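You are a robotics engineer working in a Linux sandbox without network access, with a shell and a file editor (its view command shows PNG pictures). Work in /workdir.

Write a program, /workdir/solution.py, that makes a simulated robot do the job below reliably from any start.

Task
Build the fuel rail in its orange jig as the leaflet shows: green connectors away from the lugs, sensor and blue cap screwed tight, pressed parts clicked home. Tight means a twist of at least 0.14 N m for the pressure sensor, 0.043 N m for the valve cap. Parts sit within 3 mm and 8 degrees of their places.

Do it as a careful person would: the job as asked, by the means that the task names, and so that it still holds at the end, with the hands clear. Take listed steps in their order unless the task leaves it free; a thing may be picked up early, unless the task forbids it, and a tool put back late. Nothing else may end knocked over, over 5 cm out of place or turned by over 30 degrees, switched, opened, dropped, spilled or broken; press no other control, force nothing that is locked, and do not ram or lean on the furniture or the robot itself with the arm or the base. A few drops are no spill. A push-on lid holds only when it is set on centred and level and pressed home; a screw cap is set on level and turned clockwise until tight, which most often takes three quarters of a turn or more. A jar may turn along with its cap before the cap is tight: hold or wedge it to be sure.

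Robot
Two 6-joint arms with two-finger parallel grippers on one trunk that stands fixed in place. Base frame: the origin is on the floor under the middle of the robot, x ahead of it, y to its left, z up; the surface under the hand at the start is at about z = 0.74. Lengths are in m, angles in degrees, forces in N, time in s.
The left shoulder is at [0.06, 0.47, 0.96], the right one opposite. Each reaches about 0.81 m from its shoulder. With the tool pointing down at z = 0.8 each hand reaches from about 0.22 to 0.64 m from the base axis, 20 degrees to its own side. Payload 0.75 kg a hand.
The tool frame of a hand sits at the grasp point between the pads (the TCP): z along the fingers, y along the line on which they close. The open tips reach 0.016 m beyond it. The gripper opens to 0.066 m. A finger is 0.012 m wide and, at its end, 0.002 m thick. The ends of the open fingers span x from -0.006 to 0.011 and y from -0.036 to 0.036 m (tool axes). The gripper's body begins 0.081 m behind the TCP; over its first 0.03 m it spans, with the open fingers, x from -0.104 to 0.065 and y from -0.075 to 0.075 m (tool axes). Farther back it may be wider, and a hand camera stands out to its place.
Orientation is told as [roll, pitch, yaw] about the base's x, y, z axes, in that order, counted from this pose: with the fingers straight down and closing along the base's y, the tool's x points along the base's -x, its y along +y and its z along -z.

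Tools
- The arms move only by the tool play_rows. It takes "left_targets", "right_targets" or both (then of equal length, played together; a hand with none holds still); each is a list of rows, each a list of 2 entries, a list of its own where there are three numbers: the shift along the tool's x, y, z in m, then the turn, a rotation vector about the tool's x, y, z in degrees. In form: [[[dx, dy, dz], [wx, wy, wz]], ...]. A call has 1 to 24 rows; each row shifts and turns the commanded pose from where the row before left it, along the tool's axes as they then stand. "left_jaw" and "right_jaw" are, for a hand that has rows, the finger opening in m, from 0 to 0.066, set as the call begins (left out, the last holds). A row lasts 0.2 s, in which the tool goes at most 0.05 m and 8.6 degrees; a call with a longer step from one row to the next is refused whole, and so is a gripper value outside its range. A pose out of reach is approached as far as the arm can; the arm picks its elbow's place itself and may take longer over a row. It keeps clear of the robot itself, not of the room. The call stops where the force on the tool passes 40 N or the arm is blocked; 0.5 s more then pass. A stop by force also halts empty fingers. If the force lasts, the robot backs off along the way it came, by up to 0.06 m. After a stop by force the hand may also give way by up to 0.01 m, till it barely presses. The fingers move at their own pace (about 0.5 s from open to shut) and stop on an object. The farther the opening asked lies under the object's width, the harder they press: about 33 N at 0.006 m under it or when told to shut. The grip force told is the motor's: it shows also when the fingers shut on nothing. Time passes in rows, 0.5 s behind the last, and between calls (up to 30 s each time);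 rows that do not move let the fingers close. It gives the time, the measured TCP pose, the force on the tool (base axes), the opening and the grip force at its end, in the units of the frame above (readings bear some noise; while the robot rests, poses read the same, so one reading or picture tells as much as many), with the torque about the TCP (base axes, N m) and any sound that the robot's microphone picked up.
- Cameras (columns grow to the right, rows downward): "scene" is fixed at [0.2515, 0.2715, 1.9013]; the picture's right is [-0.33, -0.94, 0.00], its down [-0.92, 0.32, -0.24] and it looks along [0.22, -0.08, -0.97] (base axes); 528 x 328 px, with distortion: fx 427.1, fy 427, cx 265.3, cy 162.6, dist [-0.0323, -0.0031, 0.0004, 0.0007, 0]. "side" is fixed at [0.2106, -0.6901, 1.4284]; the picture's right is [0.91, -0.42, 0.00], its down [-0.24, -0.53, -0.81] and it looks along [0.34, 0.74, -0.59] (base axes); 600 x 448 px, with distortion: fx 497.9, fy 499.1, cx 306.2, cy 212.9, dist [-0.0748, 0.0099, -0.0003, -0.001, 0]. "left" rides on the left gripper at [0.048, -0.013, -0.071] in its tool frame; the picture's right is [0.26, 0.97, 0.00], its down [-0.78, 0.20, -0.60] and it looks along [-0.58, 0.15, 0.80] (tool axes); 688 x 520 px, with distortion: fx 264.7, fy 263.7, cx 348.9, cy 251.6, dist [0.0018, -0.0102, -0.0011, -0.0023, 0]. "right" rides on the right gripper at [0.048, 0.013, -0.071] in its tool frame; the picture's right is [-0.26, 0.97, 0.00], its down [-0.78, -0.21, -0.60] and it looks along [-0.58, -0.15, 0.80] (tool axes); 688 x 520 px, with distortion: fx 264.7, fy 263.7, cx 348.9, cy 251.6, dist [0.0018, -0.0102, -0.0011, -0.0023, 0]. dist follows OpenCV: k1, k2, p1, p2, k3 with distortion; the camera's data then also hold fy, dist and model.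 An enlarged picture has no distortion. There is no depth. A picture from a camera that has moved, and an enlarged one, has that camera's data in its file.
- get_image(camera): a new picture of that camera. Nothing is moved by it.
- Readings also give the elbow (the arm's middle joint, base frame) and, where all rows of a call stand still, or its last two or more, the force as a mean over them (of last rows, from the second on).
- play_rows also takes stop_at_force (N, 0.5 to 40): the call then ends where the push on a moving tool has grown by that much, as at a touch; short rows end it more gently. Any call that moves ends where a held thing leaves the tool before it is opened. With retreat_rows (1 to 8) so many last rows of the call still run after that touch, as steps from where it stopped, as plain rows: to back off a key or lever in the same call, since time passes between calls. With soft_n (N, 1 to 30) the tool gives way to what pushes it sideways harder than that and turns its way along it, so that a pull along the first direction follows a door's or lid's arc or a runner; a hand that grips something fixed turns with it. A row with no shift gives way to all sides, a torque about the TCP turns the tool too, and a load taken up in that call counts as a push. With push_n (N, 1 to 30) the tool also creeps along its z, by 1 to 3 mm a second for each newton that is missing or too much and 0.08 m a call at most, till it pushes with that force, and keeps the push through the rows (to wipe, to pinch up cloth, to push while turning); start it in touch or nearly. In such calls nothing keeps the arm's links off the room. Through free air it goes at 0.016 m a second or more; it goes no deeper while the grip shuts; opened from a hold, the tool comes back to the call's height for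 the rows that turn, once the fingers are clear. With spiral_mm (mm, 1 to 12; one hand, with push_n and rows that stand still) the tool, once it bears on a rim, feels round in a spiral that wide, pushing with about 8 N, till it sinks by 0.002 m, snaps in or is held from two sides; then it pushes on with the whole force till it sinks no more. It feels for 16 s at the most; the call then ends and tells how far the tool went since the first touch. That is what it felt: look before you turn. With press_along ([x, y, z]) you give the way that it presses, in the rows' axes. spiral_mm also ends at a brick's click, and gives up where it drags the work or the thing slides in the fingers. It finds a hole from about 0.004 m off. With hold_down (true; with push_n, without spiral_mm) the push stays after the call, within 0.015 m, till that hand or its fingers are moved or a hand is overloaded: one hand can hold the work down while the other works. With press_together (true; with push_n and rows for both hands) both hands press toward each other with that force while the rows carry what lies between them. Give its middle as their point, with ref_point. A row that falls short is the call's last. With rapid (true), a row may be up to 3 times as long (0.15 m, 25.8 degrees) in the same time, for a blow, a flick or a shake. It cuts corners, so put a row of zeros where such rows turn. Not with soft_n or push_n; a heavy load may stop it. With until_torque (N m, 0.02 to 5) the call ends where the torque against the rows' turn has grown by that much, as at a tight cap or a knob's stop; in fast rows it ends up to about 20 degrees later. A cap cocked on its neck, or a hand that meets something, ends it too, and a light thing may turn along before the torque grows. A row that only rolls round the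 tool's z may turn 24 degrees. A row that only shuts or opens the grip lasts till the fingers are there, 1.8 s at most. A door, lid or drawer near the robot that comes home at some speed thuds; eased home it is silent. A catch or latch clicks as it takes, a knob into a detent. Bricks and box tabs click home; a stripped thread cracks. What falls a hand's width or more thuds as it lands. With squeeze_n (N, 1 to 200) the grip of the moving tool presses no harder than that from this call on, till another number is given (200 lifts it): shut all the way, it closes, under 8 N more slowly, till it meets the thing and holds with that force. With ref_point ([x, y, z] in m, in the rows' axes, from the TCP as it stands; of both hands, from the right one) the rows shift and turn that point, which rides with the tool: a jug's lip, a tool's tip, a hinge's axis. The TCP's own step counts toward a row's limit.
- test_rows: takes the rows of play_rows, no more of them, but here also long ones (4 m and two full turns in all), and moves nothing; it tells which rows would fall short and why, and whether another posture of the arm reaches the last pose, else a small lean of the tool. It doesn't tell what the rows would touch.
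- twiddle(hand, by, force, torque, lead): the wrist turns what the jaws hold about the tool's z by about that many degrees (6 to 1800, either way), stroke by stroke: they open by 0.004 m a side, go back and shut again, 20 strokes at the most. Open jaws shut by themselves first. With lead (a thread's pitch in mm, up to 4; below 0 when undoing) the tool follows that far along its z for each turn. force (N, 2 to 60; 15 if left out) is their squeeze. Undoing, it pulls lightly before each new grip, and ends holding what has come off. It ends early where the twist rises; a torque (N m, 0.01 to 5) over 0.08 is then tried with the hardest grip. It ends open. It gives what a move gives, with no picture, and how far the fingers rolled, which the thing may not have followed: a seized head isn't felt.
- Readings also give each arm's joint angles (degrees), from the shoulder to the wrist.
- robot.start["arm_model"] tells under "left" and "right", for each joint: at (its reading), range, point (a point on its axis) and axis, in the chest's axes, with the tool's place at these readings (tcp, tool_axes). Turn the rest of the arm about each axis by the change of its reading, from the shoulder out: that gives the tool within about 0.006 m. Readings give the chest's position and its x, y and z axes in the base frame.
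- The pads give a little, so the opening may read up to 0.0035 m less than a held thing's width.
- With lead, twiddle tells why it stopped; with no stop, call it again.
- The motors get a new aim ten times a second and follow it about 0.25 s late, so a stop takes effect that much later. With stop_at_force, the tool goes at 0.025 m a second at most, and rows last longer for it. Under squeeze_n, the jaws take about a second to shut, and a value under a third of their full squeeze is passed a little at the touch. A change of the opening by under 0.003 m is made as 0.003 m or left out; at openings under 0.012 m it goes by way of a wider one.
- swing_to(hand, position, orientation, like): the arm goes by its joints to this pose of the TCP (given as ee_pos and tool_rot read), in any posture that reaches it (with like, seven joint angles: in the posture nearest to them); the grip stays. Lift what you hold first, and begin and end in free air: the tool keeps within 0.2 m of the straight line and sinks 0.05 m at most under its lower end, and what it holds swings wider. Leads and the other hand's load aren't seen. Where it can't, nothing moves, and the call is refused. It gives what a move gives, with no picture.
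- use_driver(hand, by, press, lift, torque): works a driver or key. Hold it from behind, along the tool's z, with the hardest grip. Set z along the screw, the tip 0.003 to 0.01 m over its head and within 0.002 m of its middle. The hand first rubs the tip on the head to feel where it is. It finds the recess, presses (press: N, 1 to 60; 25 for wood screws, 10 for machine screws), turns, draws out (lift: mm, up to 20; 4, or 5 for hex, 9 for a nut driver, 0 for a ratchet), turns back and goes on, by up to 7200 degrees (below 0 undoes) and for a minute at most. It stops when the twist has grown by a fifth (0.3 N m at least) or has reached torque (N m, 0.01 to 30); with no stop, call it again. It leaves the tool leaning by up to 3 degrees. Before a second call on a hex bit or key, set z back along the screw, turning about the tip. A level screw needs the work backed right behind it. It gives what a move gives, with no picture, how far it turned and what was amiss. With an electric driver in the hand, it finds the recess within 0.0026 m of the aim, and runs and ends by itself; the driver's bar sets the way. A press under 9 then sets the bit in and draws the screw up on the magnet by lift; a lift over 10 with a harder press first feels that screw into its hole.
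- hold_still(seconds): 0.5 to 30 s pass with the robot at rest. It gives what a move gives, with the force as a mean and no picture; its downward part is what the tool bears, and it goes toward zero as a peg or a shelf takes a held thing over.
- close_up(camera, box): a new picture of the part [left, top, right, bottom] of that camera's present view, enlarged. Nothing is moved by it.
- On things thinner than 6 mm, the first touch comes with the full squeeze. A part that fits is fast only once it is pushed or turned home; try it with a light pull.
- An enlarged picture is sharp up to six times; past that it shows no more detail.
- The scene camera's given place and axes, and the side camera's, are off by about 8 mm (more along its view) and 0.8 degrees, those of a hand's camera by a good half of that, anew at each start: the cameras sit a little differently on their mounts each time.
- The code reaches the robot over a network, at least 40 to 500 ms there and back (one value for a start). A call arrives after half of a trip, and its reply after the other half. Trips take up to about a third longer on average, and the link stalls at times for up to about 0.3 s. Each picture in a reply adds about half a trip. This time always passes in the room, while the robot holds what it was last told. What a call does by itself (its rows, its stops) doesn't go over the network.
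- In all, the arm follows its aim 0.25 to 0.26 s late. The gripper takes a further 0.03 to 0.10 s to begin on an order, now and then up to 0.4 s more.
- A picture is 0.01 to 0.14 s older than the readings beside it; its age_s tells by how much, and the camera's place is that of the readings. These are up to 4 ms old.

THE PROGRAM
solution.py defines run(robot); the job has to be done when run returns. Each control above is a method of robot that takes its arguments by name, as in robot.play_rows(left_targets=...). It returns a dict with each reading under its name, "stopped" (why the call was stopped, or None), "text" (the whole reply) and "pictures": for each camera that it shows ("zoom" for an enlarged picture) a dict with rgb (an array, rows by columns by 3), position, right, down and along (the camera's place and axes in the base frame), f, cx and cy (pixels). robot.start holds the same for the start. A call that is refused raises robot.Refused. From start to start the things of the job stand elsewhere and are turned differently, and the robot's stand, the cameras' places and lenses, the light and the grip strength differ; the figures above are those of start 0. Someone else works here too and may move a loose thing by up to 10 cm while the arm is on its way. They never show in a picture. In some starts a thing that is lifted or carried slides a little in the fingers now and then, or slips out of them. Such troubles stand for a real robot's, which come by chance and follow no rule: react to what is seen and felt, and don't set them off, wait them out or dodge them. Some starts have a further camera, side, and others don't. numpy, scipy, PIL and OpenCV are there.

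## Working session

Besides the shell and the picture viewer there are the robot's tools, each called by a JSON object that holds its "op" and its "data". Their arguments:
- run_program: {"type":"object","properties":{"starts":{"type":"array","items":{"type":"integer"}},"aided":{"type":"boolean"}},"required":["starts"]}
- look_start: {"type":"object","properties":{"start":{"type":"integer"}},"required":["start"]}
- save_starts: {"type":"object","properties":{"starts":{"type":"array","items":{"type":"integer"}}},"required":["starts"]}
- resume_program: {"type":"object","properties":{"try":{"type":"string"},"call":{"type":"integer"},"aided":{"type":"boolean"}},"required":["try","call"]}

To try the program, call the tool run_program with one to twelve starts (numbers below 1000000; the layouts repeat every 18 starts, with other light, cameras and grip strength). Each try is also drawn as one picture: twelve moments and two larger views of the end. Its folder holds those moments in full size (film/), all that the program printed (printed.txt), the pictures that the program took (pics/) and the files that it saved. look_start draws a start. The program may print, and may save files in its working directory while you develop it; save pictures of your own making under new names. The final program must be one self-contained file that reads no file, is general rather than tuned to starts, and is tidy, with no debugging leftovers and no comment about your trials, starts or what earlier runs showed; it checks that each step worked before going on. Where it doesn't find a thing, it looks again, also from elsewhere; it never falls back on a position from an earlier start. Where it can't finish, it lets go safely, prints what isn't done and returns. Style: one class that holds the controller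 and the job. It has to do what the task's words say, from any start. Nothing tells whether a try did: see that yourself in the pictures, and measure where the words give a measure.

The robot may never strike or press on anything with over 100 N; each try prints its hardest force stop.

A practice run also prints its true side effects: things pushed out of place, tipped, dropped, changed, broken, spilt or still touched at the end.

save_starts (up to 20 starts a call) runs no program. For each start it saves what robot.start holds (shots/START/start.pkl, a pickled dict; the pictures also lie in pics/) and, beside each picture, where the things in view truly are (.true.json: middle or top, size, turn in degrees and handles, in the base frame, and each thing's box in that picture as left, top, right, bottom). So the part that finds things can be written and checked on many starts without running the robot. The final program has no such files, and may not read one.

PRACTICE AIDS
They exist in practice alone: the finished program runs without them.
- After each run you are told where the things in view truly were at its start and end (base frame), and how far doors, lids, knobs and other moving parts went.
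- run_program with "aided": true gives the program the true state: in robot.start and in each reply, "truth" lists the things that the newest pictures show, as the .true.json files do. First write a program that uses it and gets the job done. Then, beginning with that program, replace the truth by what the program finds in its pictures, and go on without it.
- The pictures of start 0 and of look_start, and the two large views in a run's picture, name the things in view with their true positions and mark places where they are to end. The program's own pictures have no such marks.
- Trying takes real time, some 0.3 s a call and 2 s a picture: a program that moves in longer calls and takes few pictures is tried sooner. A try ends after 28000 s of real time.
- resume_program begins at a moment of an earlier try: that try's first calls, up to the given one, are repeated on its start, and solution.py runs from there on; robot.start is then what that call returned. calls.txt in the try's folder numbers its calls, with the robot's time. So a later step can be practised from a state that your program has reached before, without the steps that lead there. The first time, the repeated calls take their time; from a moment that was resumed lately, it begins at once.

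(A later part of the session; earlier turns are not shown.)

{"op": "run_program", "data": {"starts": [81,99,72,90,88,77,73,74,75,76,78,79]}}

```text
start 81: the program ran to its end; ended at 2627 s after 1208 calls; force stops 0; side effects: none; picture: runs/058_start81/film.png
truly, at the start (base frame, m): fuel rail middle [0.628, 0.07, 0.769], turned -100.0 degrees; cushion ring middle [0.374, 0.533, 0.745], turned -67.0 degrees; nozzle cap middle [0.329, 0.337, 0.749], turned -116.0 degrees; cushion ring middle [0.758, 0.55, 0.745], turned -1.0 degrees; nozzle cap middle [0.305, 0.3, 0.749], turned 164.0 degrees; cushion ring middle [0.681, 0.596, 0.745], turned -180.0 degrees; nozzle cap middle [0.326, 0.412, 0.749], turned 170.0 degrees; cushion ring middle [0.34, 0.16, 0.745], turned 161.0 degrees; nozzle cap middle [0.414, 0.34, 0.749], turned 99.0 degrees; fuel injector middle [0.683, 0.338, 0.748], turned -60.0 degrees; fuel injector middle [0.488, 0.155, 0.756], turned 73.0 degrees; fuel injector middle [0.713, 0.477, 0.748], turned -40.0 degrees; fuel injector middle [0.296, 0.46, 0.748], turned 165.0 degrees; pressure sensor middle [0.522, -0.029, 0.76], turned 95.0 degrees; pulse damper middle [0.603, -0.147, 0.756], turned -161.0 degrees; mounting bush middle [0.708, -0.196, 0.749], turned 57.0 degrees
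truly, at the end (base frame, m): fuel rail middle [0.518, 0.1, 0.795], turned -90.0 degrees; cushion ring middle [0.505, 0.146, 0.847], turned -162.0 degrees; nozzle cap middle [0.505, 0.146, 0.861], turned 169.0 degrees; cushion ring middle [0.505, -0.039, 0.847], turned -62.0 degrees; nozzle cap middle [0.505, -0.039, 0.861], turned 68.0 degrees; cushion ring middle [0.505, 0.053, 0.847], turned 120.0 degrees; nozzle cap middle [0.505, 0.053, 0.861], turned -129.0 degrees; cushion ring middle [0.506, 0.24, 0.847], turned -179.0 degrees; nozzle cap middle [0.506, 0.239, 0.861], turned 116.0 degrees; fuel injector middle [0.495, 0.053, 0.826], turned -90.0 degrees; fuel injector middle [0.496, 0.239, 0.826], turned -90.0 degrees; fuel injector middle [0.495, -0.04, 0.826], turned -90.0 degrees; fuel injector middle [0.495, 0.146, 0.826], turned -90.0 degrees; pressure sensor middle [0.505, 0.1, 0.808], turned 166.0 degrees; pulse damper middle [0.505, 0.007, 0.801], turned -16.0 degrees; mounting bush middle [0.531, 0.007, 0.779], turned 146.0 degrees
The fuel rail is built.

start 99: the program ran to its end; ended at 2322 s after 1085 calls; force stops 1, the hardest at 40 N; side effects: none; picture: runs/058_start99/film.png
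truly, at the start (base frame, m): fuel rail middle [0.628, 0.07, 0.769], turned -100.0 degrees; cushion ring middle [0.374, 0.533, 0.745], turned -67.0 degrees; nozzle cap middle [0.329, 0.337, 0.749], turned -116.0 degrees; cushion ring middle [0.758, 0.55, 0.745], turned -1.0 degrees; nozzle cap middle [0.305, 0.3, 0.749], turned 164.0 degrees; cushion ring middle [0.681, 0.596, 0.745], turned -180.0 degrees; nozzle cap middle [0.326, 0.412, 0.749], turned 170.0 degrees; cushion ring middle [0.34, 0.16, 0.745], turned 161.0 degrees; nozzle cap middle [0.414, 0.34, 0.749], turned 99.0 degrees; fuel injector middle [0.683, 0.338, 0.748], turned -60.0 degrees; fuel injector middle [0.488, 0.155, 0.756], turned 73.0 degrees; fuel injector middle [0.713, 0.477, 0.748], turned -40.0 degrees; fuel injector middle [0.296, 0.46, 0.748], turned 165.0 degrees; pressure sensor middle [0.522, -0.029, 0.76], turned 95.0 degrees; pulse damper middle [0.603, -0.147, 0.756], turned -161.0 degrees; mounting bush middle [0.708, -0.196, 0.749], turned 57.0 degrees
truly, at the end (base frame, m): fuel rail middle [0.519, 0.101, 0.795], turned -90.0 degrees; cushion ring middle [0.505, 0.147, 0.847], turned -156.0 degrees; nozzle cap middle [0.505, 0.147, 0.861], turned -55.0 degrees; cushion ring middle [0.505, -0.038, 0.847], turned -120.0 degrees; nozzle cap middle [0.505, 0.054, 0.861], turned -118.0 degrees; cushion ring middle [0.505, 0.054, 0.847], turned 121.0 degrees; nozzle cap middle [0.506, -0.039, 0.861], turned 112.0 degrees; cushion ring middle [0.505, 0.24, 0.847], turned -165.0 degrees; nozzle cap middle [0.505, 0.24, 0.861], turned 116.0 degrees; fuel injector middle [0.496, 0.054, 0.826], turned -90.0 degrees; fuel injector middle [0.495, 0.24, 0.826], turned -90.0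 degrees; fuel injector middle [0.496, -0.039, 0.826], turned -89.0 degrees; fuel injector middle [0.495, 0.147, 0.826], turned -91.0 degrees; pressure sensor middle [0.505, 0.101, 0.808], turned -106.0 degrees; pulse damper middle [0.505, 0.008, 0.801], turned -33.0 degrees; mounting bush middle [0.531, 0.008, 0.779], turned -76.0 degrees
The fuel rail is built.

start 72: the program ran to its end; ended at 1820 s after 937 calls; force stops 0; side effects: none; picture: runs/058_start72/film.png
truly, at the start (base frame, m): fuel rail middle [0.651, 0.078, 0.769], turned -92.0 degrees; cushion ring middle [0.419, 0.633, 0.745], turned -69.0 degrees; nozzle cap middle [0.299, 0.193, 0.749], turned 174.0 degrees; cushion ring middle [0.304, 0.501, 0.745], turned -59.0 degrees; nozzle cap middle [0.716, 0.389, 0.749], turned -104.0 degrees; cushion ring middle [0.407, 0.381, 0.745], turned 162.0 degrees; nozzle cap middle [0.467, 0.475, 0.749], turned -146.0 degrees; cushion ring middle [0.358, 0.268, 0.745], turned 109.0 degrees; nozzle cap middle [0.678, 0.458, 0.749], turned 116.0 degrees; fuel injector middle [0.4, 0.186, 0.748], turned 147.0 degrees; fuel injector middle [0.495, 0.054, 0.756], turned 116.0 degrees; fuel injector middle [0.597, 0.461, 0.748], turned 35.0 degrees; fuel injector middle [0.419, 0.126, 0.748], turned -84.0 degrees; pressure sensor middle [0.621, -0.342, 0.752], turned -95.0 degrees; pulse damper middle [0.577, 0.14, 0.756], turned -104.0 degrees; mounting bush middle [0.612, -0.294, 0.749], turned -178.0 degrees
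truly, at the end (base frame, m): fuel rail middle [0.518, 0.101, 0.795], turned -90.0 degrees; cushion ring middle [0.505, 0.054, 0.847], turned -95.0 degrees; nozzle cap middle [0.505, 0.24, 0.861], turned -141.0 degrees; cushion ring middle [0.505, -0.038, 0.847], turned -103.0 degrees; nozzle cap middle [0.505, -0.038, 0.861], turned -165.0 degrees; cushion ring middle [0.504, 0.24, 0.847], turned 174.0 degrees; nozzle cap middle [0.505, 0.147, 0.861], turned -131.0 degrees; cushion ring middle [0.505, 0.147, 0.847], turned 168.0 degrees; nozzle cap middle [0.505, 0.054, 0.861], turned 71.0 degrees; fuel injector middle [0.495, 0.147, 0.826], turned -89.0 degrees; fuel injector middle [0.495, 0.24, 0.826], turned -90.0 degrees; fuel injector middle [0.495, 0.054, 0.826], turned -90.0 degrees; fuel injector middle [0.496, -0.039, 0.826], turned -89.0 degrees; pressure sensor middle [0.505, 0.101, 0.808], turned 150.0 degrees; pulse damper middle [0.505, 0.008, 0.801], turned -76.0 degrees; mounting bush middle [0.531, 0.008, 0.779], turned -169.0 degrees
The fuel rail is built.

start 90: the program ran to its end; ended at 806 s after 348 calls; force stops 0; side effects: none; picture: runs/058_start90/film.png
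truly, at the start (base frame, m): fuel rail middle [0.651, 0.078, 0.769], turned -92.0 degrees; cushion ring middle [0.419, 0.633, 0.745], turned -69.0 degrees; nozzle cap middle [0.299, 0.193, 0.749], turned 174.0 degrees; cushion ring middle [0.304, 0.501, 0.745], turned -59.0 degrees; nozzle cap middle [0.716, 0.389, 0.749], turned -104.0 degrees; cushion ring middle [0.407, 0.381, 0.745], turned 162.0 degrees; nozzle cap middle [0.467, 0.475, 0.749], turned -146.0 degrees; cushion ring middle [0.358, 0.268, 0.745], turned 109.0 degrees; nozzle cap middle [0.678, 0.458, 0.749], turned 116.0 degrees; fuel injector middle [0.4, 0.186, 0.748], turned 147.0 degrees; fuel injector middle [0.495, 0.054, 0.756], turned 116.0 degrees; fuel injector middle [0.597, 0.461, 0.748], turned 35.0 degrees; fuel injector middle [0.419, 0.126, 0.748], turned -84.0 degrees; pressure sensor middle [0.621, -0.342, 0.752], turned -95.0 degrees; pulse damper middle [0.577, 0.14, 0.756], turned -104.0 degrees; mounting bush middle [0.612, -0.294, 0.749], turned -178.0 degrees
truly, at the end (base frame, m): fuel rail middle [0.519, 0.1, 0.795], turned -90.0 degrees; cushion ring middle [0.419, 0.633, 0.745], turned -69.0 degrees; nozzle cap middle [0.299, 0.193, 0.749], turned 174.0 degrees; cushion ring middle [0.304, 0.501, 0.745], turned -59.0 degrees; nozzle cap middle [0.716, 0.389, 0.749], turned -104.0 degrees; cushion ring middle [0.407, 0.381, 0.745], turned 162.0 degrees; nozzle cap middle [0.467, 0.475, 0.749], turned -146.0 degrees; cushion ring middle [0.358, 0.268, 0.745], turned 109.0 degrees; nozzle cap middle [0.678, 0.458, 0.749], turned 116.0 degrees; fuel injector middle [0.4, 0.186, 0.748], turned 147.0 degrees; fuel injector middle [0.355, -0.011, 0.748], turned 107.0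 degrees; fuel injector middle [0.597, 0.461, 0.748], turned 35.0 degrees; fuel injector middle [0.419, 0.126, 0.748], turned -84.0 degrees; pressure sensor middle [0.621, -0.342, 0.752], turned -95.0 degrees; pulse damper middle [0.615, 0.229, 0.756], turned -23.0 degrees; mounting bush middle [0.612, -0.294, 0.749], turned -178.0 degrees
Not done: damper, valve cap, sensor, bush, bush, injector, injector, injector, injector, ring, ring, ring, ring, nozzle cap, nozzle cap, nozzle cap, nozzle cap.

start 88: the program ran to its end; ended at 1943 s after 948 calls; force stops 0; side effects: none; picture: runs/058_start88/film.png
truly, at the start (base frame, m): fuel rail middle [0.608, -0.188, 0.769], turned -88.0 degrees; cushion ring middle [0.669, 0.199, 0.745], turned -151.0 degrees; nozzle cap middle [0.551, 0.028, 0.749], turned -4.0 degrees; cushion ring middle [0.375, 0.163, 0.745], turned 105.0 degrees; nozzle cap middle [0.288, 0.213, 0.749], turned 156.0 degrees; cushion ring middle [0.53, -0.104, 0.745], turned 89.0 degrees; nozzle cap middle [0.433, 0.033, 0.749], turned 139.0 degrees; cushion ring middle [0.437, 0.173, 0.745], turned -125.0 degrees; nozzle cap middle [0.408, -0.033, 0.749], turned 18.0 degrees; fuel injector middle [0.688, 0.107, 0.748], turned -15.0 degrees; fuel injector middle [0.613, 0.154, 0.748], turned 103.0 degrees; fuel injector middle [0.496, -0.23, 0.756], turned -80.0 degrees; fuel injector middle [0.356, -0.143, 0.748], turned -178.0 degrees; pressure sensor middle [0.572, -0.556, 0.752], turned -16.0 degrees; pulse damper middle [0.631, -0.576, 0.756], turned 58.0 degrees; mounting bush middle [0.554, -0.443, 0.749], turned -11.0 degrees
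truly, at the end (base frame, m): fuel rail middle [0.468, -0.2, 0.795], turned -90.0 degrees; cushion ring middle [0.455, -0.06, 0.847], turned 32.0 degrees; nozzle cap middle [0.455, -0.246, 0.861], turned -35.0 degrees; cushion ring middle [0.454, -0.339, 0.847], turned 61.0 degrees; nozzle cap middle [0.455, -0.06, 0.861], turned 82.0 degrees; cushion ring middle [0.455, -0.153, 0.847], turned 29.0 degrees; nozzle cap middle [0.455, -0.153, 0.861], turned 108.0 degrees; cushion ring middle [0.455, -0.246, 0.847], turned 167.0 degrees; nozzle cap middle [0.455, -0.339, 0.861], turned 23.0 degrees; fuel injector middle [0.445, -0.339, 0.826], turned -90.0 degrees; fuel injector middle [0.445, -0.153, 0.826], turned -90.0 degrees; fuel injector middle [0.446, -0.06, 0.826], turned -90.0 degrees; fuel injector middle [0.445, -0.246, 0.826], turned -90.0 degrees; pressure sensor middle [0.455, -0.2, 0.808], turned 75.0 degrees; pulse damper middle [0.455, -0.293, 0.801], turned 133.0 degrees; mounting bush middle [0.481, -0.107, 0.779], turned 164.0 degrees
The fuel rail is built.

start 77: the program ran to its end; ended at 2128 s after 966 calls; force stops 0; side effects: none; picture: runs/058_start77/film.png
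truly, at the start (base frame, m): fuel rail middle [0.66, 0.145, 0.769], turned -89.0 degrees; cushion ring middle [0.346, 0.193, 0.745], turned 117.0 degrees; nozzle cap middle [0.361, 0.453, 0.749], turned 93.0 degrees; cushion ring middle [0.284, 0.482, 0.745], turned 124.0 degrees; nozzle cap middle [0.427, 0.256, 0.749], turned -19.0 degrees; cushion ring middle [0.574, 0.038, 0.745], turned 4.0 degrees; nozzle cap middle [0.602, 0.254, 0.749], turned -172.0 degrees; cushion ring middle [0.378, 0.522, 0.745], turned 110.0 degrees; nozzle cap middle [0.526, 0.34, 0.749], turned -120.0 degrees; fuel injector middle [0.615, 0.446, 0.748], turned 127.0 degrees; fuel injector middle [0.613, 0.497, 0.748], turned -67.0 degrees; fuel injector middle [0.701, 0.544, 0.748], turned -60.0 degrees; fuel injector middle [0.699, 0.404, 0.751], turned 28.0 degrees; pressure sensor middle [0.41, 0.036, 0.752], turned -100.0 degrees; pulse damper middle [0.553, -0.059, 0.764], turned 43.0 degrees; mounting bush middle [0.421, -0.111, 0.749], turned 61.0 degrees
truly, at the end (base frame, m): fuel rail middle [0.518, 0.1, 0.795], turned -90.0 degrees; cushion ring middle [0.504, 0.239, 0.847], turned 163.0 degrees; nozzle cap middle [0.505, 0.239, 0.861], turned 126.0 degrees; cushion ring middle [0.505, 0.053, 0.847], turned 170.0 degrees; nozzle cap middle [0.506, -0.039, 0.861], turned -124.0 degrees; cushion ring middle [0.506, -0.04, 0.847], turned -27.0 degrees; nozzle cap middle [0.505, 0.053, 0.861], turned -158.0 degrees; cushion ring middle [0.505, 0.146, 0.847], turned 117.0 degrees; nozzle cap middle [0.505, 0.146, 0.861], turned -90.0 degrees; fuel injector middle [0.495, 0.146, 0.826], turned -90.0 degrees; fuel injector middle [0.495, 0.239, 0.826], turned -89.0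 degrees; fuel injector middle [0.495, 0.053, 0.826], turned -90.0 degrees; fuel injector middle [0.496, -0.04, 0.826], turned -90.0 degrees; pressure sensor middle [0.505, 0.1, 0.808], turned 165.0 degrees; pulse damper middle [0.505, 0.007, 0.801], turned 74.0 degrees; mounting bush middle [0.531, 0.007, 0.779], turned -115.0 degrees
The fuel rail is built.

start 73: the program ran to its end; ended at 1554 s after 846 calls; force stops 7, the hardest at 40 N; side effects: none; picture: runs/058_start73/film.png
truly, at the start (base frame, m): fuel rail middle [0.61, -0.098, 0.769], turned -85.0 degrees; cushion ring middle [0.706, 0.337, 0.745], turned 21.0 degrees; nozzle cap middle [0.316, 0.298, 0.749], turned 48.0 degrees; cushion ring middle [0.346, 0.007, 0.745], turned -109.0 degrees; nozzle cap middle [0.442, 0.09, 0.749], turned 139.0 degrees; cushion ring middle [0.473, 0.275, 0.745], turned -174.0 degrees; nozzle cap middle [0.379, 0.223, 0.749], turned -84.0 degrees; cushion ring middle [0.601, 0.365, 0.745], turned -126.0 degrees; nozzle cap middle [0.578, 0.132, 0.749], turned 121.0 degrees; fuel injector middle [0.669, 0.14, 0.748], turned 49.0 degrees; fuel injector middle [0.651, 0.227, 0.751], turned 93.0 degrees; fuel injector middle [0.463, 0.396, 0.748], turned 53.0 degrees; fuel injector middle [0.615, 0.357, 0.756], turned -25.0 degrees; pressure sensor middle [0.456, -0.051, 0.755], turned 135.0 degrees; pulse damper middle [0.386, -0.077, 0.756], turned 119.0 degrees; mounting bush middle [0.468, -0.105, 0.757], turned -45.0 degrees
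truly, at the end (base frame, m): fuel rail middle [0.519, -0.1, 0.795], turned -90.0 degrees; cushion ring middle [0.706, 0.337, 0.745], turned 21.0 degrees; nozzle cap middle [0.316, 0.298, 0.749], turned 48.0 degrees; cushion ring middle [0.346, 0.007, 0.745], turned -109.0 degrees; nozzle cap middle [0.442, 0.09, 0.749], turned 139.0 degrees; cushion ring middle [0.473, 0.275, 0.745], turned -174.0 degrees; nozzle cap middle [0.379, 0.223, 0.749], turned -84.0 degrees; cushion ring middle [0.599, 0.366, 0.745], turned -127.0 degrees; nozzle cap middle [0.578, 0.132, 0.749], turned 121.0 degrees; fuel injector middle [0.497, -0.142, 0.826], turned -117.0 degrees; fuel injector middle [0.651, 0.227, 0.751], turned 93.0 degrees; fuel injector middle [0.496, 0.04, 0.826], turned -90.0 degrees; fuel injector middle [0.496, -0.054, 0.826], turned -89.0 degrees; pressure sensor middle [0.505, -0.1, 0.808], turned -180.0 degrees; pulse damper middle [0.505, -0.193, 0.801], turned 104.0 degrees; mounting bush middle [0.531, -0.007, 0.779], turned -53.0 degrees
Not done: injector, injector, ring, ring, ring, ring, nozzle cap, nozzle cap, nozzle cap, nozzle cap.

start 74: the program ran to its end; ended at 2306 s after 1077 calls; force stops 0; side effects: none; picture: runs/058_start74/film.png
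truly, at the start (base frame, m): fuel rail middle [0.322, -0.128, 0.769], turned 83.0 degrees; cushion ring middle [0.51, 0.439, 0.745], turned 75.0 degrees; nozzle cap middle [0.483, 0.305, 0.749], turned 152.0 degrees; cushion ring middle [0.376, 0.104, 0.745], turned 160.0 degrees; nozzle cap middle [0.544, 0.284, 0.749], turned 179.0 degrees; cushion ring middle [0.568, 0.39, 0.745], turned 162.0 degrees; nozzle cap middle [0.396, 0.183, 0.749], turned 133.0 degrees; cushion ring middle [0.647, 0.279, 0.745], turned -80.0 degrees; nozzle cap middle [0.616, 0.357, 0.749], turned 0.0 degrees; fuel injector middle [0.477, -0.069, 0.756], turned -174.0 degrees; fuel injector middle [0.46, 0.432, 0.748], turned -29.0 degrees; fuel injector middle [0.32, 0.215, 0.748], turned -167.0 degrees; fuel injector middle [0.521, 0.069, 0.754], turned -6.0 degrees; pressure sensor middle [0.512, -0.226, 0.76], turned 141.0 degrees; pulse damper middle [0.707, -0.382, 0.756], turned 86.0 degrees; mounting bush middle [0.462, 0.002, 0.757], turned -146.0 degrees
truly, at the end (base frame, m): fuel rail middle [0.468, -0.05, 0.795], turned -90.0 degrees; cushion ring middle [0.455, -0.097, 0.847], turned 3.0 degrees; nozzle cap middle [0.455, -0.19, 0.861], turned 93.0 degrees; cushion ring middle [0.455, -0.004, 0.847], turned 176.0 degrees; nozzle cap middle [0.455, -0.096, 0.861], turned 166.0 degrees; cushion ring middle [0.455, 0.089, 0.847], turned 148.0 degrees; nozzle cap middle [0.455, 0.089, 0.861], turned -155.0 degrees; cushion ring middle [0.455, -0.189, 0.847], turned -128.0 degrees; nozzle cap middle [0.455, -0.004, 0.861], turned -30.0 degrees; fuel injector middle [0.445, 0.089, 0.826], turned -90.0 degrees; fuel injector middle [0.445, -0.003, 0.826], turned -92.0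 degrees; fuel injector middle [0.445, -0.097, 0.826], turned -90.0 degrees; fuel injector middle [0.445, -0.19, 0.826], turned -90.0 degrees; pressure sensor middle [0.455, -0.05, 0.808], turned -107.0 degrees; pulse damper middle [0.455, -0.143, 0.801], turned 79.0 degrees; mounting bush middle [0.481, 0.043, 0.779], turned 175.0 degrees
The fuel rail is built.

start 75: the program ran to its end; ended at 1986 s after 976 calls; force stops 0; side effects: none; picture: runs/058_start75/film.png
truly, at the start (base frame, m): fuel rail middle [0.6, -0.099, 0.769], turned -94.0 degrees; cushion ring middle [0.288, 0.002, 0.745], turned -7.0 degrees; nozzle cap middle [0.495, 0.335, 0.749], turned 33.0 degrees; cushion ring middle [0.606, 0.286, 0.745], turned 96.0 degrees; nozzle cap middle [0.672, 0.248, 0.749], turned -31.0 degrees; cushion ring middle [0.339, 0.253, 0.745], turned 99.0 degrees; nozzle cap middle [0.273, 0.199, 0.749], turned 138.0 degrees; cushion ring middle [0.515, 0.184, 0.745], turned 116.0 degrees; nozzle cap middle [0.428, 0.228, 0.749], turned 83.0 degrees; fuel injector middle [0.648, 0.18, 0.752], turned 78.0 degrees; fuel injector middle [0.437, -0.097, 0.756], turned -75.0 degrees; fuel injector middle [0.433, 0.084, 0.751], turned 7.0 degrees; fuel injector middle [0.719, 0.274, 0.748], turned 103.0 degrees; pressure sensor middle [0.513, -0.614, 0.752], turned 62.0 degrees; pulse damper middle [0.358, -0.392, 0.756], turned -144.0 degrees; mounting bush middle [0.553, -0.268, 0.749], turned 151.0 degrees
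truly, at the end (base frame, m): fuel rail middle [0.468, -0.151, 0.795], turned -90.0 degrees; cushion ring middle [0.455, -0.011, 0.847], turned 16.0 degrees; nozzle cap middle [0.455, -0.011, 0.861], turned -26.0 degrees; cushion ring middle [0.454, -0.29, 0.847], turned 1.0 degrees; nozzle cap middle [0.454, -0.29, 0.861], turned -108.0 degrees; cushion ring middle [0.455, -0.104, 0.847], turned 86.0 degrees; nozzle cap middle [0.454, -0.104, 0.861], turned 106.0 degrees; cushion ring middle [0.455, -0.197, 0.847], turned 107.0 degrees; nozzle cap middle [0.455, -0.197, 0.861], turned 38.0 degrees; fuel injector middle [0.445, -0.197, 0.826], turned -90.0 degrees; fuel injector middle [0.445, -0.011, 0.826], turned -91.0 degrees; fuel injector middle [0.445, -0.104, 0.826], turned -90.0 degrees; fuel injector middle [0.445, -0.29, 0.826], turned -90.0 degrees; pressure sensor middle [0.455, -0.151, 0.808], turned 5.0 degrees; pulse damper middle [0.455, -0.244, 0.801], turned -129.0 degrees; mounting bush middle [0.481, -0.058, 0.779], turned -78.0 degrees
The fuel rail is built.

start 76: the program ran to its end; ended at 1935 s after 981 calls; force stops 0; side effects: none; picture: runs/058_start76/film.png
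truly, at the start (base frame, m): fuel rail middle [0.588, -0.15, 0.769], turned -90.0 degrees; cushion ring middle [0.614, 0.252, 0.745], turned -27.0 degrees; nozzle cap middle [0.392, 0.042, 0.749], turned -83.0 degrees; cushion ring middle [0.442, 0.302, 0.745], turned -33.0 degrees; nozzle cap middle [0.53, 0.056, 0.749], turned -133.0 degrees; cushion ring middle [0.534, -0.204, 0.745], turned 10.0 degrees; nozzle cap middle [0.341, -0.085, 0.749], turned 35.0 degrees; cushion ring middle [0.68, 0.161, 0.745], turned 154.0 degrees; nozzle cap middle [0.278, 0.077, 0.749], turned 150.0 degrees; fuel injector middle [0.442, 0.06, 0.759], turned 87.0 degrees; fuel injector middle [0.689, 0.31, 0.748], turned -67.0 degrees; fuel injector middle [0.511, 0.279, 0.748], turned 56.0 degrees; fuel injector middle [0.675, 0.135, 0.748], turned 25.0 degrees; pressure sensor middle [0.491, -0.322, 0.76], turned -10.0 degrees; pulse damper middle [0.66, -0.423, 0.756], turned 160.0 degrees; mounting bush middle [0.448, -0.55, 0.749], turned 71.0 degrees
truly, at the end (base frame, m): fuel rail middle [0.468, -0.151, 0.795], turned -90.0 degrees; cushion ring middle [0.454, -0.198, 0.847], turned -89.0 degrees; nozzle cap middle [0.454, -0.197, 0.861], turned -68.0 degrees; cushion ring middle [0.454, -0.104, 0.847], turned -63.0 degrees; nozzle cap middle [0.455, -0.29, 0.861], turned -178.0 degrees; cushion ring middle [0.455, -0.011, 0.847], turned -74.0 degrees; nozzle cap middle [0.454, -0.012, 0.861], turned 20.0 degrees; cushion ring middle [0.455, -0.29, 0.847], turned 117.0 degrees; nozzle cap middle [0.455, -0.104, 0.861], turned 148.0 degrees; fuel injector middle [0.445, -0.104, 0.826], turned -89.0 degrees; fuel injector middle [0.445, -0.29, 0.826], turned -90.0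 degrees; fuel injector middle [0.445, -0.011, 0.826], turned -90.0 degrees; fuel injector middle [0.445, -0.197, 0.826], turned -90.0 degrees; pressure sensor middle [0.455, -0.151, 0.808], turned 92.0 degrees; pulse damper middle [0.455, -0.244, 0.801], turned 134.0 degrees; mounting bush middle [0.481, -0.244, 0.779], turned -171.0 degrees
The fuel rail is built.

start 78: the program ran to its end; ended at 1915 s after 927 calls; force stops 0; side effects: none; picture: runs/058_start78/film.png
truly, at the start (base frame, m): fuel rail middle [0.595, -0.223, 0.769], turned -93.0 degrees; cushion ring middle [0.323, -0.197, 0.745], turned -93.0 degrees; nozzle cap middle [0.65, 0.071, 0.749], turned -86.0 degrees; cushion ring middle [0.329, 0.163, 0.745], turned -36.0 degrees; nozzle cap middle [0.699, 0.193, 0.749], turned -117.0 degrees; cushion ring middle [0.272, 0.307, 0.745], turned 96.0 degrees; nozzle cap middle [0.523, 0.081, 0.749], turned -4.0 degrees; cushion ring middle [0.296, -0.072, 0.745], turned -48.0 degrees; nozzle cap middle [0.397, 0.198, 0.749], turned 85.0 degrees; fuel injector middle [0.485, -0.099, 0.756], turned 85.0 degrees; fuel injector middle [0.334, -0.207, 0.748], turned -167.0 degrees; fuel injector middle [0.425, 0.35, 0.748], turned 74.0 degrees; fuel injector middle [0.565, 0.345, 0.748], turned 162.0 degrees; pressure sensor middle [0.462, -0.496, 0.752], turned 61.0 degrees; pulse damper middle [0.402, -0.389, 0.756], turned 166.0 degrees; mounting bush middle [0.527, -0.481, 0.749], turned -128.0 degrees
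truly, at the end (base frame, m): fuel rail middle [0.468, -0.15, 0.795], turned -90.0 degrees; cushion ring middle [0.455, -0.104, 0.847], turned -108.0 degrees; nozzle cap middle [0.455, -0.29, 0.861], turned -145.0 degrees; cushion ring middle [0.455, -0.197, 0.847], turned -64.0 degrees; nozzle cap middle [0.455, -0.197, 0.861], turned 170.0 degrees; cushion ring middle [0.454, -0.29, 0.847], turned 117.0 degrees; nozzle cap middle [0.454, -0.011, 0.861], turned -4.0 degrees; cushion ring middle [0.455, -0.011, 0.847], turned -63.0 degrees; nozzle cap middle [0.455, -0.104, 0.861], turned 25.0 degrees; fuel injector middle [0.445, -0.104, 0.826], turned -90.0 degrees; fuel injector middle [0.445, -0.29, 0.826], turned -91.0 degrees; fuel injector middle [0.445, -0.197, 0.826], turned -90.0 degrees; fuel injector middle [0.445, -0.011, 0.826], turned -90.0 degrees; pressure sensor middle [0.455, -0.15, 0.808], turned 150.0 degrees; pulse damper middle [0.455, -0.243, 0.801], turned 166.0 degrees; mounting bush middle [0.481, -0.057, 0.779], turned 100.0 degrees
The fuel rail is built.

start 79: the program ran to its end; ended at 1958 s after 923 calls; force stops 0; side effects: none; picture: runs/058_start79/film.png
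truly, at the start (base frame, m): fuel rail middle [0.578, -0.081, 0.769], turned -88.0 degrees; cushion ring middle [0.283, 0.048, 0.745], turned -125.0 degrees; nozzle cap middle [0.562, 0.355, 0.749], turned 1.0 degrees; cushion ring middle [0.355, 0.14, 0.745], turned -27.0 degrees; nozzle cap middle [0.563, 0.415, 0.749], turned -169.0 degrees; cushion ring middle [0.4, 0.173, 0.745], turned 180.0 degrees; nozzle cap middle [0.741, 0.311, 0.749], turned 37.0 degrees; cushion ring middle [0.334, 0.258, 0.745], turned 73.0 degrees; nozzle cap middle [0.444, 0.185, 0.749], turned -90.0 degrees; fuel injector middle [0.443, 0.333, 0.748], turned -84.0 degrees; fuel injector middle [0.55, 0.32, 0.748], turned 59.0 degrees; fuel injector middle [0.672, 0.263, 0.748], turned 42.0 degrees; fuel injector middle [0.657, 0.347, 0.748], turned -45.0 degrees; pressure sensor middle [0.481, -0.501, 0.752], turned 38.0 degrees; pulse damper middle [0.376, -0.143, 0.756], turned 40.0 degrees; mounting bush middle [0.689, -0.294, 0.749], turned 151.0 degrees
truly, at the end (base frame, m): fuel rail middle [0.468, -0.05, 0.795], turned -90.0 degrees; cushion ring middle [0.455, -0.003, 0.847], turned -152.0 degrees; nozzle cap middle [0.454, 0.089, 0.861], turned -74.0 degrees; cushion ring middle [0.455, -0.189, 0.847], turned -58.0 degrees; nozzle cap middle [0.454, -0.003, 0.861], turned 131.0 degrees; cushion ring middle [0.455, -0.096, 0.847], turned 165.0 degrees; nozzle cap middle [0.455, -0.189, 0.861], turned -68.0 degrees; cushion ring middle [0.455, 0.09, 0.847], turned 10.0 degrees; nozzle cap middle [0.455, -0.096, 0.861], turned -180.0 degrees; fuel injector middle [0.445, 0.09, 0.826], turned -90.0 degrees; fuel injector middle [0.445, -0.003, 0.826], turned -91.0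 degrees; fuel injector middle [0.445, -0.189, 0.826], turned -90.0 degrees; fuel injector middle [0.445, -0.096, 0.826], turned -90.0 degrees; pressure sensor middle [0.455, -0.05, 0.808], turned 90.0 degrees; pulse damper middle [0.455, -0.143, 0.801], turned 169.0 degrees; mounting bush middle [0.481, -0.143, 0.779], turned -33.0 degrees
The fuel rail is built.
```

```bash
cd /workdir; for d in runs/058_*; do echo -n "$d: "; grep -E "checkpoint|Traceback|Error|stopped" $d/log.txt | awk '{printf "%s %s %s| ", $1,substr($5,1,3),($6=="FAILED"||$7=="FAILED")?"FAILED":""}' | sed 's/ |/|/g'; echo; done
```

```text
runs/058_start72: #112 sur| #154 rai| #182 inl| #218 dam| #297 val| #398 sen| #437 bus| #497 bus| #535 inj| #587 inj| #637 inj| #686 inj| #714 rin| #737 rin| #764 rin| #811 rin| #838 noz| #866 noz| #894 noz| #935 noz| 
runs/058_start73: #111 sur| #140 rai| #162 inl| #186 dam| #274 val| #381 sen| #422 bus| #475 bus| #536 inj| #575 inj| #616 row| #618 row| #656 row| #737 row| #739 row| #761 row| #782 row| #845 inj FAILED| 
runs/058_start74: #111 sur| #167 rai| #188 inl| #239 dam| #322 row| #328 row| #334 row| #343 row| #390 val| #519 sen| #560 bus| #612 bus| #652 inj| #690 inj| #748 inj| #801 inj| #815 row| #830 rin| #852 rin| #893 rin| #939 rin| #966 noz| #990 noz| #1036 noz| #1075 noz| 
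runs/058_start75: #107 sur| #180 rai| #217 inl| #242 dam| #310 val| #316 row| #440 sen| #481 bus| #534 bus| #568 inj| #609 inj| #645 inj| #694 inj| #715 rin| #755 rin| #801 rin| #840 rin| #862 noz| #898 noz| #936 noz| #975 noz| 
runs/058_start76: #114 sur| #145 rai| #167 inl| #213 dam| #275 val| #293 row| #416 sen| #466 bus| #520 bus| #554 inj| #592 inj| #625 inj| #673 inj| #704 rin| #751 rin| #760 row| #815 rin| #860 rin| #881 noz| #917 noz| #944 noz| #980 noz| 
runs/058_start77: #110 sur| #158 rai| #181 inl| #225 dam| #306 val| #404 sen| #438 bus| #528 bus| #577 inj| #637 inj| #694 inj| #747 inj| #771 rin| #797 rin| #830 rin| #854 rin| #880 noz| #904 noz| #926 noz| #964 noz| 
runs/058_start78: #112 sur| #150 rai| #178 inl| #204 dam| #272 val| #376 sen| #429 bus| #482 bus| #521 inj| #557 inj| #593 inj| #647 inj| #669 rin| #696 rin| #742 rin| #783 rin| #808 noz| #843 noz| #884 noz| #926 noz| 
runs/058_start79: #113 sur| #145 rai| #171 inl| #212 dam| #292 val| #414 sen| #451 bus| #503 bus| #548 inj| #583 inj| #623 inj| #662 inj| #687 rin| #723 rin| #761 rin| #802 rin| #828 noz| #848 noz| #885 noz| #922 noz| 
runs/058_start81: #104 sur| #165 rai| #198 inl| #233 dam| #311 val| #409 sen| #472 bus| #712 bus| #759 inj| #811 inj| #861 inj| #897 inj| #923 rin| #946 rin| #976 rin| #1011 rin| #1036 noz| #1063 noz| #1155 noz| #1206 noz| 
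runs/058_start88: #108 sur| #156 rai| #179 inl| #204 dam| #270 val| #381 sen| #437 bus| #490 bus| #530 inj| #562 inj| #612 inj| #659 inj| #684 rin| #708 rin| #751 rin| #793 rin| #832 noz| #873 noz| #911 noz| #947 noz| 
runs/058_start90: #114 sur| #156 rai| #180 inl| #347 dam FAILED| 
runs/058_start99: #112 sur| #173 rai| #204 inl| #259 dam| #340 val| #449 sen| #490 bus| #603 bus| #653 inj| #720 inj| #769 inj| #811 inj| #842 rin| #867 rin| #892 rin| #948 row| #972 rin| #998 noz| #1023 noz| #1045 noz| #1084 noz| 
```

```bash
cd /workdir && sed -n '/STEP damper/,$p' runs/058_start90/log.txt | cut -c1-170 | head -50; echo; grep -n "damper" runs/058_start90/log.txt | head -8 | cut -c1-170
```

```text
#180 t=413 cpu=81 STEP damper [93.  0.]
#180 t=413 cpu=83 take damper [-40.   71.8  -0.7] tilt 0
#183 t=426 cpu=83   follow damper f0183_12.jpg merit 0.12 [ 0.4  0.9 -0. ] [ 0. -0.  0.]
#183 t=426 cpu=84   follow damper f0183_13.jpg merit 0.16 [2.5 0.7 0. ] [4.4 0.9 4.6]
#183 t=426 cpu=84   follow damper f0183_14.jpg merit 0.12 [1.2 1.2 0.1] [9.8 2.6 0.4]
#183 t=426 cpu=84   follow damper f0183_15.jpg merit 0.13 [-0.1 -0.2  0. ] [-0.  0.  0.]
#183 t=426 cpu=84   follow damper f0183_16.jpg merit 0.14 [-0.6  0.2  0.3] [ 7.1 -0.   8.4]
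#183 t=426 cpu=84   follow damper f0183_17.jpg merit 0.11 [-0.  -0.1 -0. ] [0. 0. 0.]
#183 t=426 cpu=84 LOST damper
#183 t=426 cpu=84 survey [-39.99  71.8    0.  ] 79.96002254507745
#189 t=434 cpu=85 views 4
#189 t=434 cpu=90 surveyed; missing ['damper'] rss 491 113
#189 t=434 cpu=90 survey [-39.99  71.8    0.  ] 179.96002254507744
#198 t=451 cpu=91 views 6
#198 t=451 cpu=99 surveyed; missing ['damper'] rss 491 113
#198 t=451 cpu=99 survey None 2000.0
#245 t=535 cpu=103 views 30
#245 t=535 cpu=127 surveyed; missing ['damper'] rss 491 113
#245 t=535 cpu=127 survey None 2000.0
#295 t=643 cpu=131 views 32
#295 t=643 cpu=163 surveyed; missing ['damper'] rss 491 113
#295 t=643 cpu=163 survey None 2000.0
#347 t=770 cpu=167 views 32
#347 t=770 cpu=196 surveyed; missing ['damper'] rss 494 113
#347 t=770 cpu=196 checkpoint damper FAILED

38:#180 t=413 cpu=81 STEP damper [93.  0.]
39:#180 t=413 cpu=83 take damper [-40.   71.8  -0.7] tilt 0
40:#183 t=426 cpu=83   follow damper f0183_12.jpg merit 0.12 [ 0.4  0.9 -0. ] [ 0. -0.  0.]
41:#183 t=426 cpu=84   follow damper f0183_13.jpg merit 0.16 [2.5 0.7 0. ] [4.4 0.9 4.6]
42:#183 t=426 cpu=84   follow damper f0183_14.jpg merit 0.12 [1.2 1.2 0.1] [9.8 2.6 0.4]
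43:#183 t=426 cpu=84   follow damper f0183_15.jpg merit 0.13 [-0.1 -0.2  0. ] [-0.  0.  0.]
44:#183 t=426 cpu=84   follow damper f0183_16.jpg merit 0.14 [-0.6  0.2  0.3] [ 7.1 -0.   8.4]
45:#183 t=426 cpu=84   follow damper f0183_17.jpg merit 0.11 [-0.  -0.1 -0. ] [0. 0. 0.]
```

```bash
cd /workdir && awk '/#575 .*STEP/{f=1} f' runs/058_start73/log.txt | cut -c1-230 | head -90
```

```text
#575 t=1166 cpu=124 STEP injector [46.5  0. ]
#575 t=1166 cpu=126 take injector [-257.9  128.1    8.6] tilt 91
#578 t=1179 cpu=127   follow injector f0578_60.jpg merit 0.59 [ 0.6  0.4 -0. ] [-3.8 -5.4 -1.7]
#581 t=1185 cpu=127   close_on left w 16.7 end 1 lean 120 open 15.5 [-1.1  0.2] q [ 29.  58.  58.  -4.  33. -13.]
#582 t=1186 cpu=127 meeting cost 3.2 fitting 0.3
#587 t=1201 cpu=127   follow injector f0587_61.jpg merit 0.61 [-0.3 -1.1 -0. ] [-0.6  0.1  0.6]
#590 t=1206 cpu=127   close_on right w 15.6 end 0 lean 0 open 14.1 [0.  1.4] q [ 62.  30.  81. -18.  30. -33.]
#592 t=1210 cpu=127 handed [False, True] [22.5, 14.1]
#596 t=1223 cpu=128   follow injector f0596_62.jpg merit 0.51 [-0.  -0.1 -0.1] [ 0.  -0.6 -1.4]
#596 t=1223 cpu=128   follow rail f0596_63.jpg merit 0.52 [0.8 0.3 0. ] [-0.   0.  -0.1]
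   #616 play_rows: stopped in row 3 (right hand): the force on the tool passed its limit at 40 N (the readings are from after the stop); the commanded pose is now the measured one
   #618 play_rows: stopped in row 4 (right hand): the force on the tool passed its limit at 40 N (the readings are from after the stop); the commanded pose is now the measured one
#620 t=1253 cpu=128   push right at [ 0.9 -0.3 13.7] 3:8.9 3:4.9 3:1.7 3:1.6 5:1.4 7:1.6 9:1.6 12:1.6 15:0.1 15:-0.1 18:-0.5 21:-1.1 24:-2.5 24:-2.6 27:-2.3 30:-2.1 no click [-0.   0.3 -2.2] open 13.9 q [36. 47. 58. -0. 75. 76.]
#623 t=1256 cpu=128   follow rail f0623_64.jpg merit 0.66 [0.5 0.8 0.1] [0.1 0.  0. ]
#623 t=1256 cpu=129   follow injector f0623_65.jpg merit 0.62 [ 0.1 -0.2  0.7] [ 0.8  0.4 -0.2]
#623 t=1256 cpu=129   follow injector f0623_66.jpg merit 0.60 [-0.3 -0.4 -2.2] [ 1.2 -0.1 -0.1]
#623 t=1256 cpu=129   inspect 0.62 [-0.2  0.4  0.8] lean 0.9 spin -0.2
#623 t=1256 cpu=129 PRESS injector [ 0.4 -0.8 57. ] [-0.2  0.4  0.8]
#640 t=1280 cpu=130   push right at [-0.9  0.1  1.1] 3:0.2 5:0.1 7:-0.0 9:0.0 12:-0.0 15:-0.1 18:-0.1 21:-0.2 24:-0.1 27:-0.1 30:-0.2 33:-0.2 no click [-0.7  0.6  0.1] open 65.5 q [35. 38. 68. -1. 75. 70.]
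#642 t=1282 cpu=130   follow rail f0642_67.jpg merit 0.60 [0.3 0.8 0.1] [ 0.1 -0.1  0.1]
#642 t=1282 cpu=130   follow injector f0642_68.jpg merit 0.63 [0.1 0.  0. ] [ 0.1  0.2 -0.2]
#642 t=1282 cpu=130   inspect 0.63 [-0.2  0.4  0.8] lean 1.1 spin -0.4
#642 t=1282 cpu=130 PRESS injector [ 0.6 -0.9 57. ] [-0.2  0.4  0.8]
   #656 play_rows: stopped in row 3 (right hand): the force on the tool passed its limit at 40 N (the readings are from after the stop); the commanded pose is now the measured one
#660 t=1307 cpu=132   push right at [-0.2  0.4  0.2] 3:0.3 5:0.1 7:0.1 9:0.1 12:0.0 15:0.1 18:-0.0 21:0.1 24:-0.1 27:0.4 30:-0.1 33:-0.1 no click [ 0.1 -0.2  0.3] open 65.5 q [36. 37. 69. -1. 75. 84.]
#662 t=1308 cpu=132   follow rail f0662_69.jpg merit 0.63 [0.1 0.8 0. ] [ 0.  -0.2  0.1]
#662 t=1308 cpu=132   follow injector f0662_70.jpg merit 0.61 [ 0.1 -0.  -0. ] [ 0.   0.2 -0.1]
#662 t=1308 cpu=133   follow injector f0662_71.jpg merit 0.59 [ 0.2 -0.6 -2.3] [ 1.3  0.7 -0.3]
#662 t=1308 cpu=133   inspect 0.61 [-0.2  0.4  0.8] lean 1.2 spin -0.5
#662 t=1308 cpu=133 REFIT injector
#662 t=1308 cpu=133 take injector [46.3  0.4 47.8] tilt 1
#664 t=1312 cpu=133   follow injector f0664_72.jpg merit 0.61 [-1.4  0.9  0. ] [-0.2 -0.1 -8.4]
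#669 t=1320 cpu=133   close_on right w 15.6 end 0 lean 0 open 14.1 [1.5 1.6] q [36. 47. 57. -1. 76. 57.]
#681 t=1335 cpu=133   push right at [0.  0.  0.8] 3:2.1 5:1.8 7:1.7 9:1.8 12:1.7 15:0.7 18:0.6 21:-0.2 24:-1.0 27:-1.4 30:-2.4 no click [ 1.  -0.8 -2.6] open 14.1 q [36. 48. 55. -1. 78. 57.]
#684 t=1338 cpu=134   follow rail f0684_73.jpg merit 0.76 [0.3 0.9 0.3] [ 0.1 -0.   0.1]
#684 t=1338 cpu=134   follow injector f0684_74.jpg merit 0.61 [ 0.  -0.   0.5] [ 0.5  0.6 -0.3]
#684 t=1338 cpu=134   follow injector f0684_75.jpg merit 0.56 [-0.2 -0.4 -2. ] [ 1.2 -0.1  0.1]
#684 t=1338 cpu=134   inspect 0.61 [-0.3  0.3  0.5] lean 0.8 spin -9.2
#684 t=1338 cpu=134 PRESS injector [ 0.6 -0.5 57. ] [-0.3  0.3  0.5]
#701 t=1362 cpu=135   push right at [0.8 0.1 0.3] 3:0.3 5:0.2 7:-0.0 9:0.2 12:0.0 15:-0.0 18:-0.1 21:-0.0 24:-0.2 27:-0.2 30:-0.1 33:-0.2 no click [0.1 0.5 0.2] open 65.9 q [33. 40. 64. -1. 77. 43.]
#703 t=1364 cpu=136   follow rail f0703_76.jpg merit 0.69 [0.1 0.6 0.3] [0.1 0.  0.1]
#703 t=1364 cpu=136   follow injector f0703_77.jpg merit 0.64 [ 0.1 -0.1  0.1] [ 0.1  0.1 -0.4]
#703 t=1364 cpu=136   inspect 0.64 [-0.2  0.3  0.6] lean 0.9 spin -9.6
#703 t=1364 cpu=136 PRESS injector [ 0.7 -0.6 57. ] [-0.2  0.3  0.6]
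#720 t=1388 cpu=137   push right at [0.8 0.1 0.2] 3:0.3 5:0.3 7:0.3 9:0.1 12:0.2 15:0.1 18:0.0 21:-0.0 24:-0.1 27:-0.1 30:-0.0 33:-0.0 no click [0.2 0.4 0.3] open 65.9 q [33. 40. 63. -1. 77. 40.]
#722 t=1389 cpu=137   follow rail f0722_78.jpg merit 0.73 [0.  0.8 0.3] [0.  0.1 0.1]
#722 t=1389 cpu=137   follow injector f0722_79.jpg merit 0.64 [-0.1 -0.   0.1] [ 0.  -0.  -0.4]
#722 t=1389 cpu=137   inspect 0.64 [-0.2  0.3  0.7] lean 0.9 spin -10.0
#722 t=1389 cpu=137 PRESS injector [ 0.6 -0.7 57. ] [-0.2  0.3  0.7]
   #737 play_rows: stopped in row 3 (right hand): the force on the tool passed its limit at 40 N (the readings are from after the stop); the commanded pose is now the measured one
   #739 play_rows: stopped in row 4 (right hand): the force on the tool passed its limit at 40 N (the readings are from after the stop); the commanded pose is now the measured one
#741 t=1414 cpu=139   push right at [ 0.7 -0.8  0.4] 3:0.2 5:0.1 7:0.0 9:0.0 12:0.0 15:0.0 18:-0.1 21:-0.1 24:-0.2 27:-0.2 30:0.3 33:0.3 no click [-0.2  0.6  0.5] open 65.9 q [33. 40. 63. -0. 77. 38.]
#743 t=1416 cpu=139   follow rail f0743_80.jpg merit 0.71 [-0.   0.8  0.4] [0.  0.1 0.1]
#743 t=1416 cpu=139   follow injector f0743_81.jpg merit 0.63 [ 1.6 -0.3 -0.2] [-0.3 -0.2  9.9]
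#743 t=1416 cpu=139   inspect 0.63 [-0.  -0.1  0.4] lean 0.6 spin -0.1
#743 t=1416 cpu=139 REFIT injector
#743 t=1416 cpu=139 take injector [46.5 -0.1 47.4] tilt 1
#745 t=1419 cpu=140   follow injector f0745_82.jpg merit 0.73 [-4.   2.1  0.3] [  0.1   0.3 -26.5]
#748 t=1425 cpu=140   close_on right w 15.6 end 0 lean 0 open 14.3 [0.3 0.3] q [36. 47. 58. -1. 76. 75.]
   #761 play_rows: stopped in row 3 (right hand): the force on the tool passed its limit at 40 N (the readings are from after the stop); the commanded pose is now the measured one
#763 t=1443 cpu=140   push right at [0.  0.  0.8] 3:2.3 5:2.3 7:2.2 9:1.9 12:1.8 15:1.6 18:0.2 18:0.3 21:0.3 24:0.2 27:-0.3 30:-1.5 30:-1.3 no click [ 0.7 -0.8 -1.3] open 14.1 q [36. 48. 56. -1. 78. 75.]
#766 t=1446 cpu=140   follow rail f0766_83.jpg merit 0.67 [0.3 0.8 0.1] [ 0.  0. -0.]
#766 t=1446 cpu=140   follow injector f0766_84.jpg merit 0.75 [ 0.  -0.   0.6] [ 0.5  0.5 -0.1]
#766 t=1446 cpu=140   inspect 0.75 [-0.3  0.3  0.7] lean 0.7 spin -26.7
#766 t=1446 cpu=140 PRESS injector [ 0.5 -0.5 57. ] [-0.3  0.3  0.7]
   #782 play_rows: stopped in row 3 (right hand): the force on the tool passed its limit at 40 N (the readings are from after the stop); the commanded pose is now the measured one
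#784 t=1470 cpu=141   push right at [0.1 0.8 0.4] 3:0.4 5:0.3 7:0.4 9:0.1 12:0.1 15:0.1 18:0.0 21:0.1 24:-0.1 27:-0.1 30:-0.1 33:0.1 no click [0.5 1.  0.2] open 65.9 q [34. 38. 66. -0. 76. 61.]
#786 t=1472 cpu=142   follow rail f0786_85.jpg merit 0.74 [0.2 1.  0.1] [ 0.1 -0.1  0. ]
#786 t=1472 cpu=142   follow injector f0786_86.jpg merit 0.82 [ 0.3 -0.2 -0.1] [ 0.2  0.2 -0.2]
#786 t=1472 cpu=142   inspect 0.82 [-0.1  0.2  0.6] lean 1.0 spin -27.0
#786 t=1472 cpu=142 PRESS injector [ 0.7 -0.7 57. ] [-0.1  0.2  0.6]
#803 t=1496 cpu=143   push right at [ 1.1 -0.9  0.3] 3:0.4 5:0.3 7:0.1 9:0.2 12:0.1 15:-0.0 18:0.0 21:0.0 24:-0.3 27:-0.3 30:-0.3 33:-0.3 no click [ 0.2  0.1 -0. ] open 65.9 q [35. 38. 68. -1. 75. 68.]
#805 t=1497 cpu=143   follow rail f0805_87.jpg merit 0.68 [0.4 1.1 0.1] [ 0.1 -0.   0. ]
#805 t=1497 cpu=143   follow injector f0805_88.jpg merit 0.82 [-0.1 -0.  -0. ] [ 0.2 -0.1 -0.3]
#805 t=1497 cpu=143   inspect 0.82 [-0.2  0.3  0.6] lean 1.0 spin -27.2
#805 t=1497 cpu=143 PRESS injector [ 0.6 -0.8 57. ] [-0.2  0.3  0.6]
#822 t=1521 cpu=144   push right at [ 0.5 -0.3  0.1] 3:0.5 5:0.3 7:0.1 9:0.1 12:-0.0 15:-0.1 18:-0.1 21:-0.0 24:-0.0 27:0.0 30:-0.1 33:-0.1 no click [-0.   0.2  0.2] open 65.9 q [35. 38. 68. -1. 75. 72.]
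#824 t=1523 cpu=145   follow rail f0824_89.jpg merit 0.70 [-0.1  1.5  0.1] [ 0.1 -0.1  0. ]
#824 t=1523 cpu=145   follow injector f0824_90.jpg merit 0.82 [0.  0.  0.3] [-0.1  0.1  0.1]
#824 t=1523 cpu=145   inspect 0.82 [-0.2  0.2  0.8] lean 1.0 spin -27.2
#824 t=1523 cpu=145 REFIT injector
#824 t=1523 cpu=145 take injector [46.3  0.2 47.8] tilt 1
#826 t=1525 cpu=145   follow injector f0826_91.jpg merit 0.79 [ 0.1  0.9 -0. ] [ 0.  -0.1  0. ]
#829 t=1530 cpu=145   close_on right w 15.6 end 0 lean 0 open 14.3 [0.1 1. ] q [36. 46. 58. -1. 75. 75.]
#842 t=1546 cpu=146   push right at [0.  0.  1.2] 3:2.5 5:2.5 7:0.9 7:1.0 9:0.9 12:0.9 15:0.8 18:0.9 21:0.8 24:0.7 27:0.7 30:-0.2 no click [ 0.5 -0.2 -0.3] open 14.3 q [36. 48. 56. -1. 77. 75.]
#845 t=1549 cpu=146   follow rail f0845_92.jpg merit 0.73 [0.6 0.8 0.1] [ 0.   0.  -0.1]
#845 t=1549 cpu=146   follow injector f0845_93.jpg merit 0.77 [-0.3  0.3  0.6] [-0.4 -0.6 -0.2]
#845 t=1549 cpu=146   inspect 0.77 [0.1 0.  0.6] lean 0.7 spin -27.3
#845 t=1549 cpu=146 checkpoint injector FAILED
```

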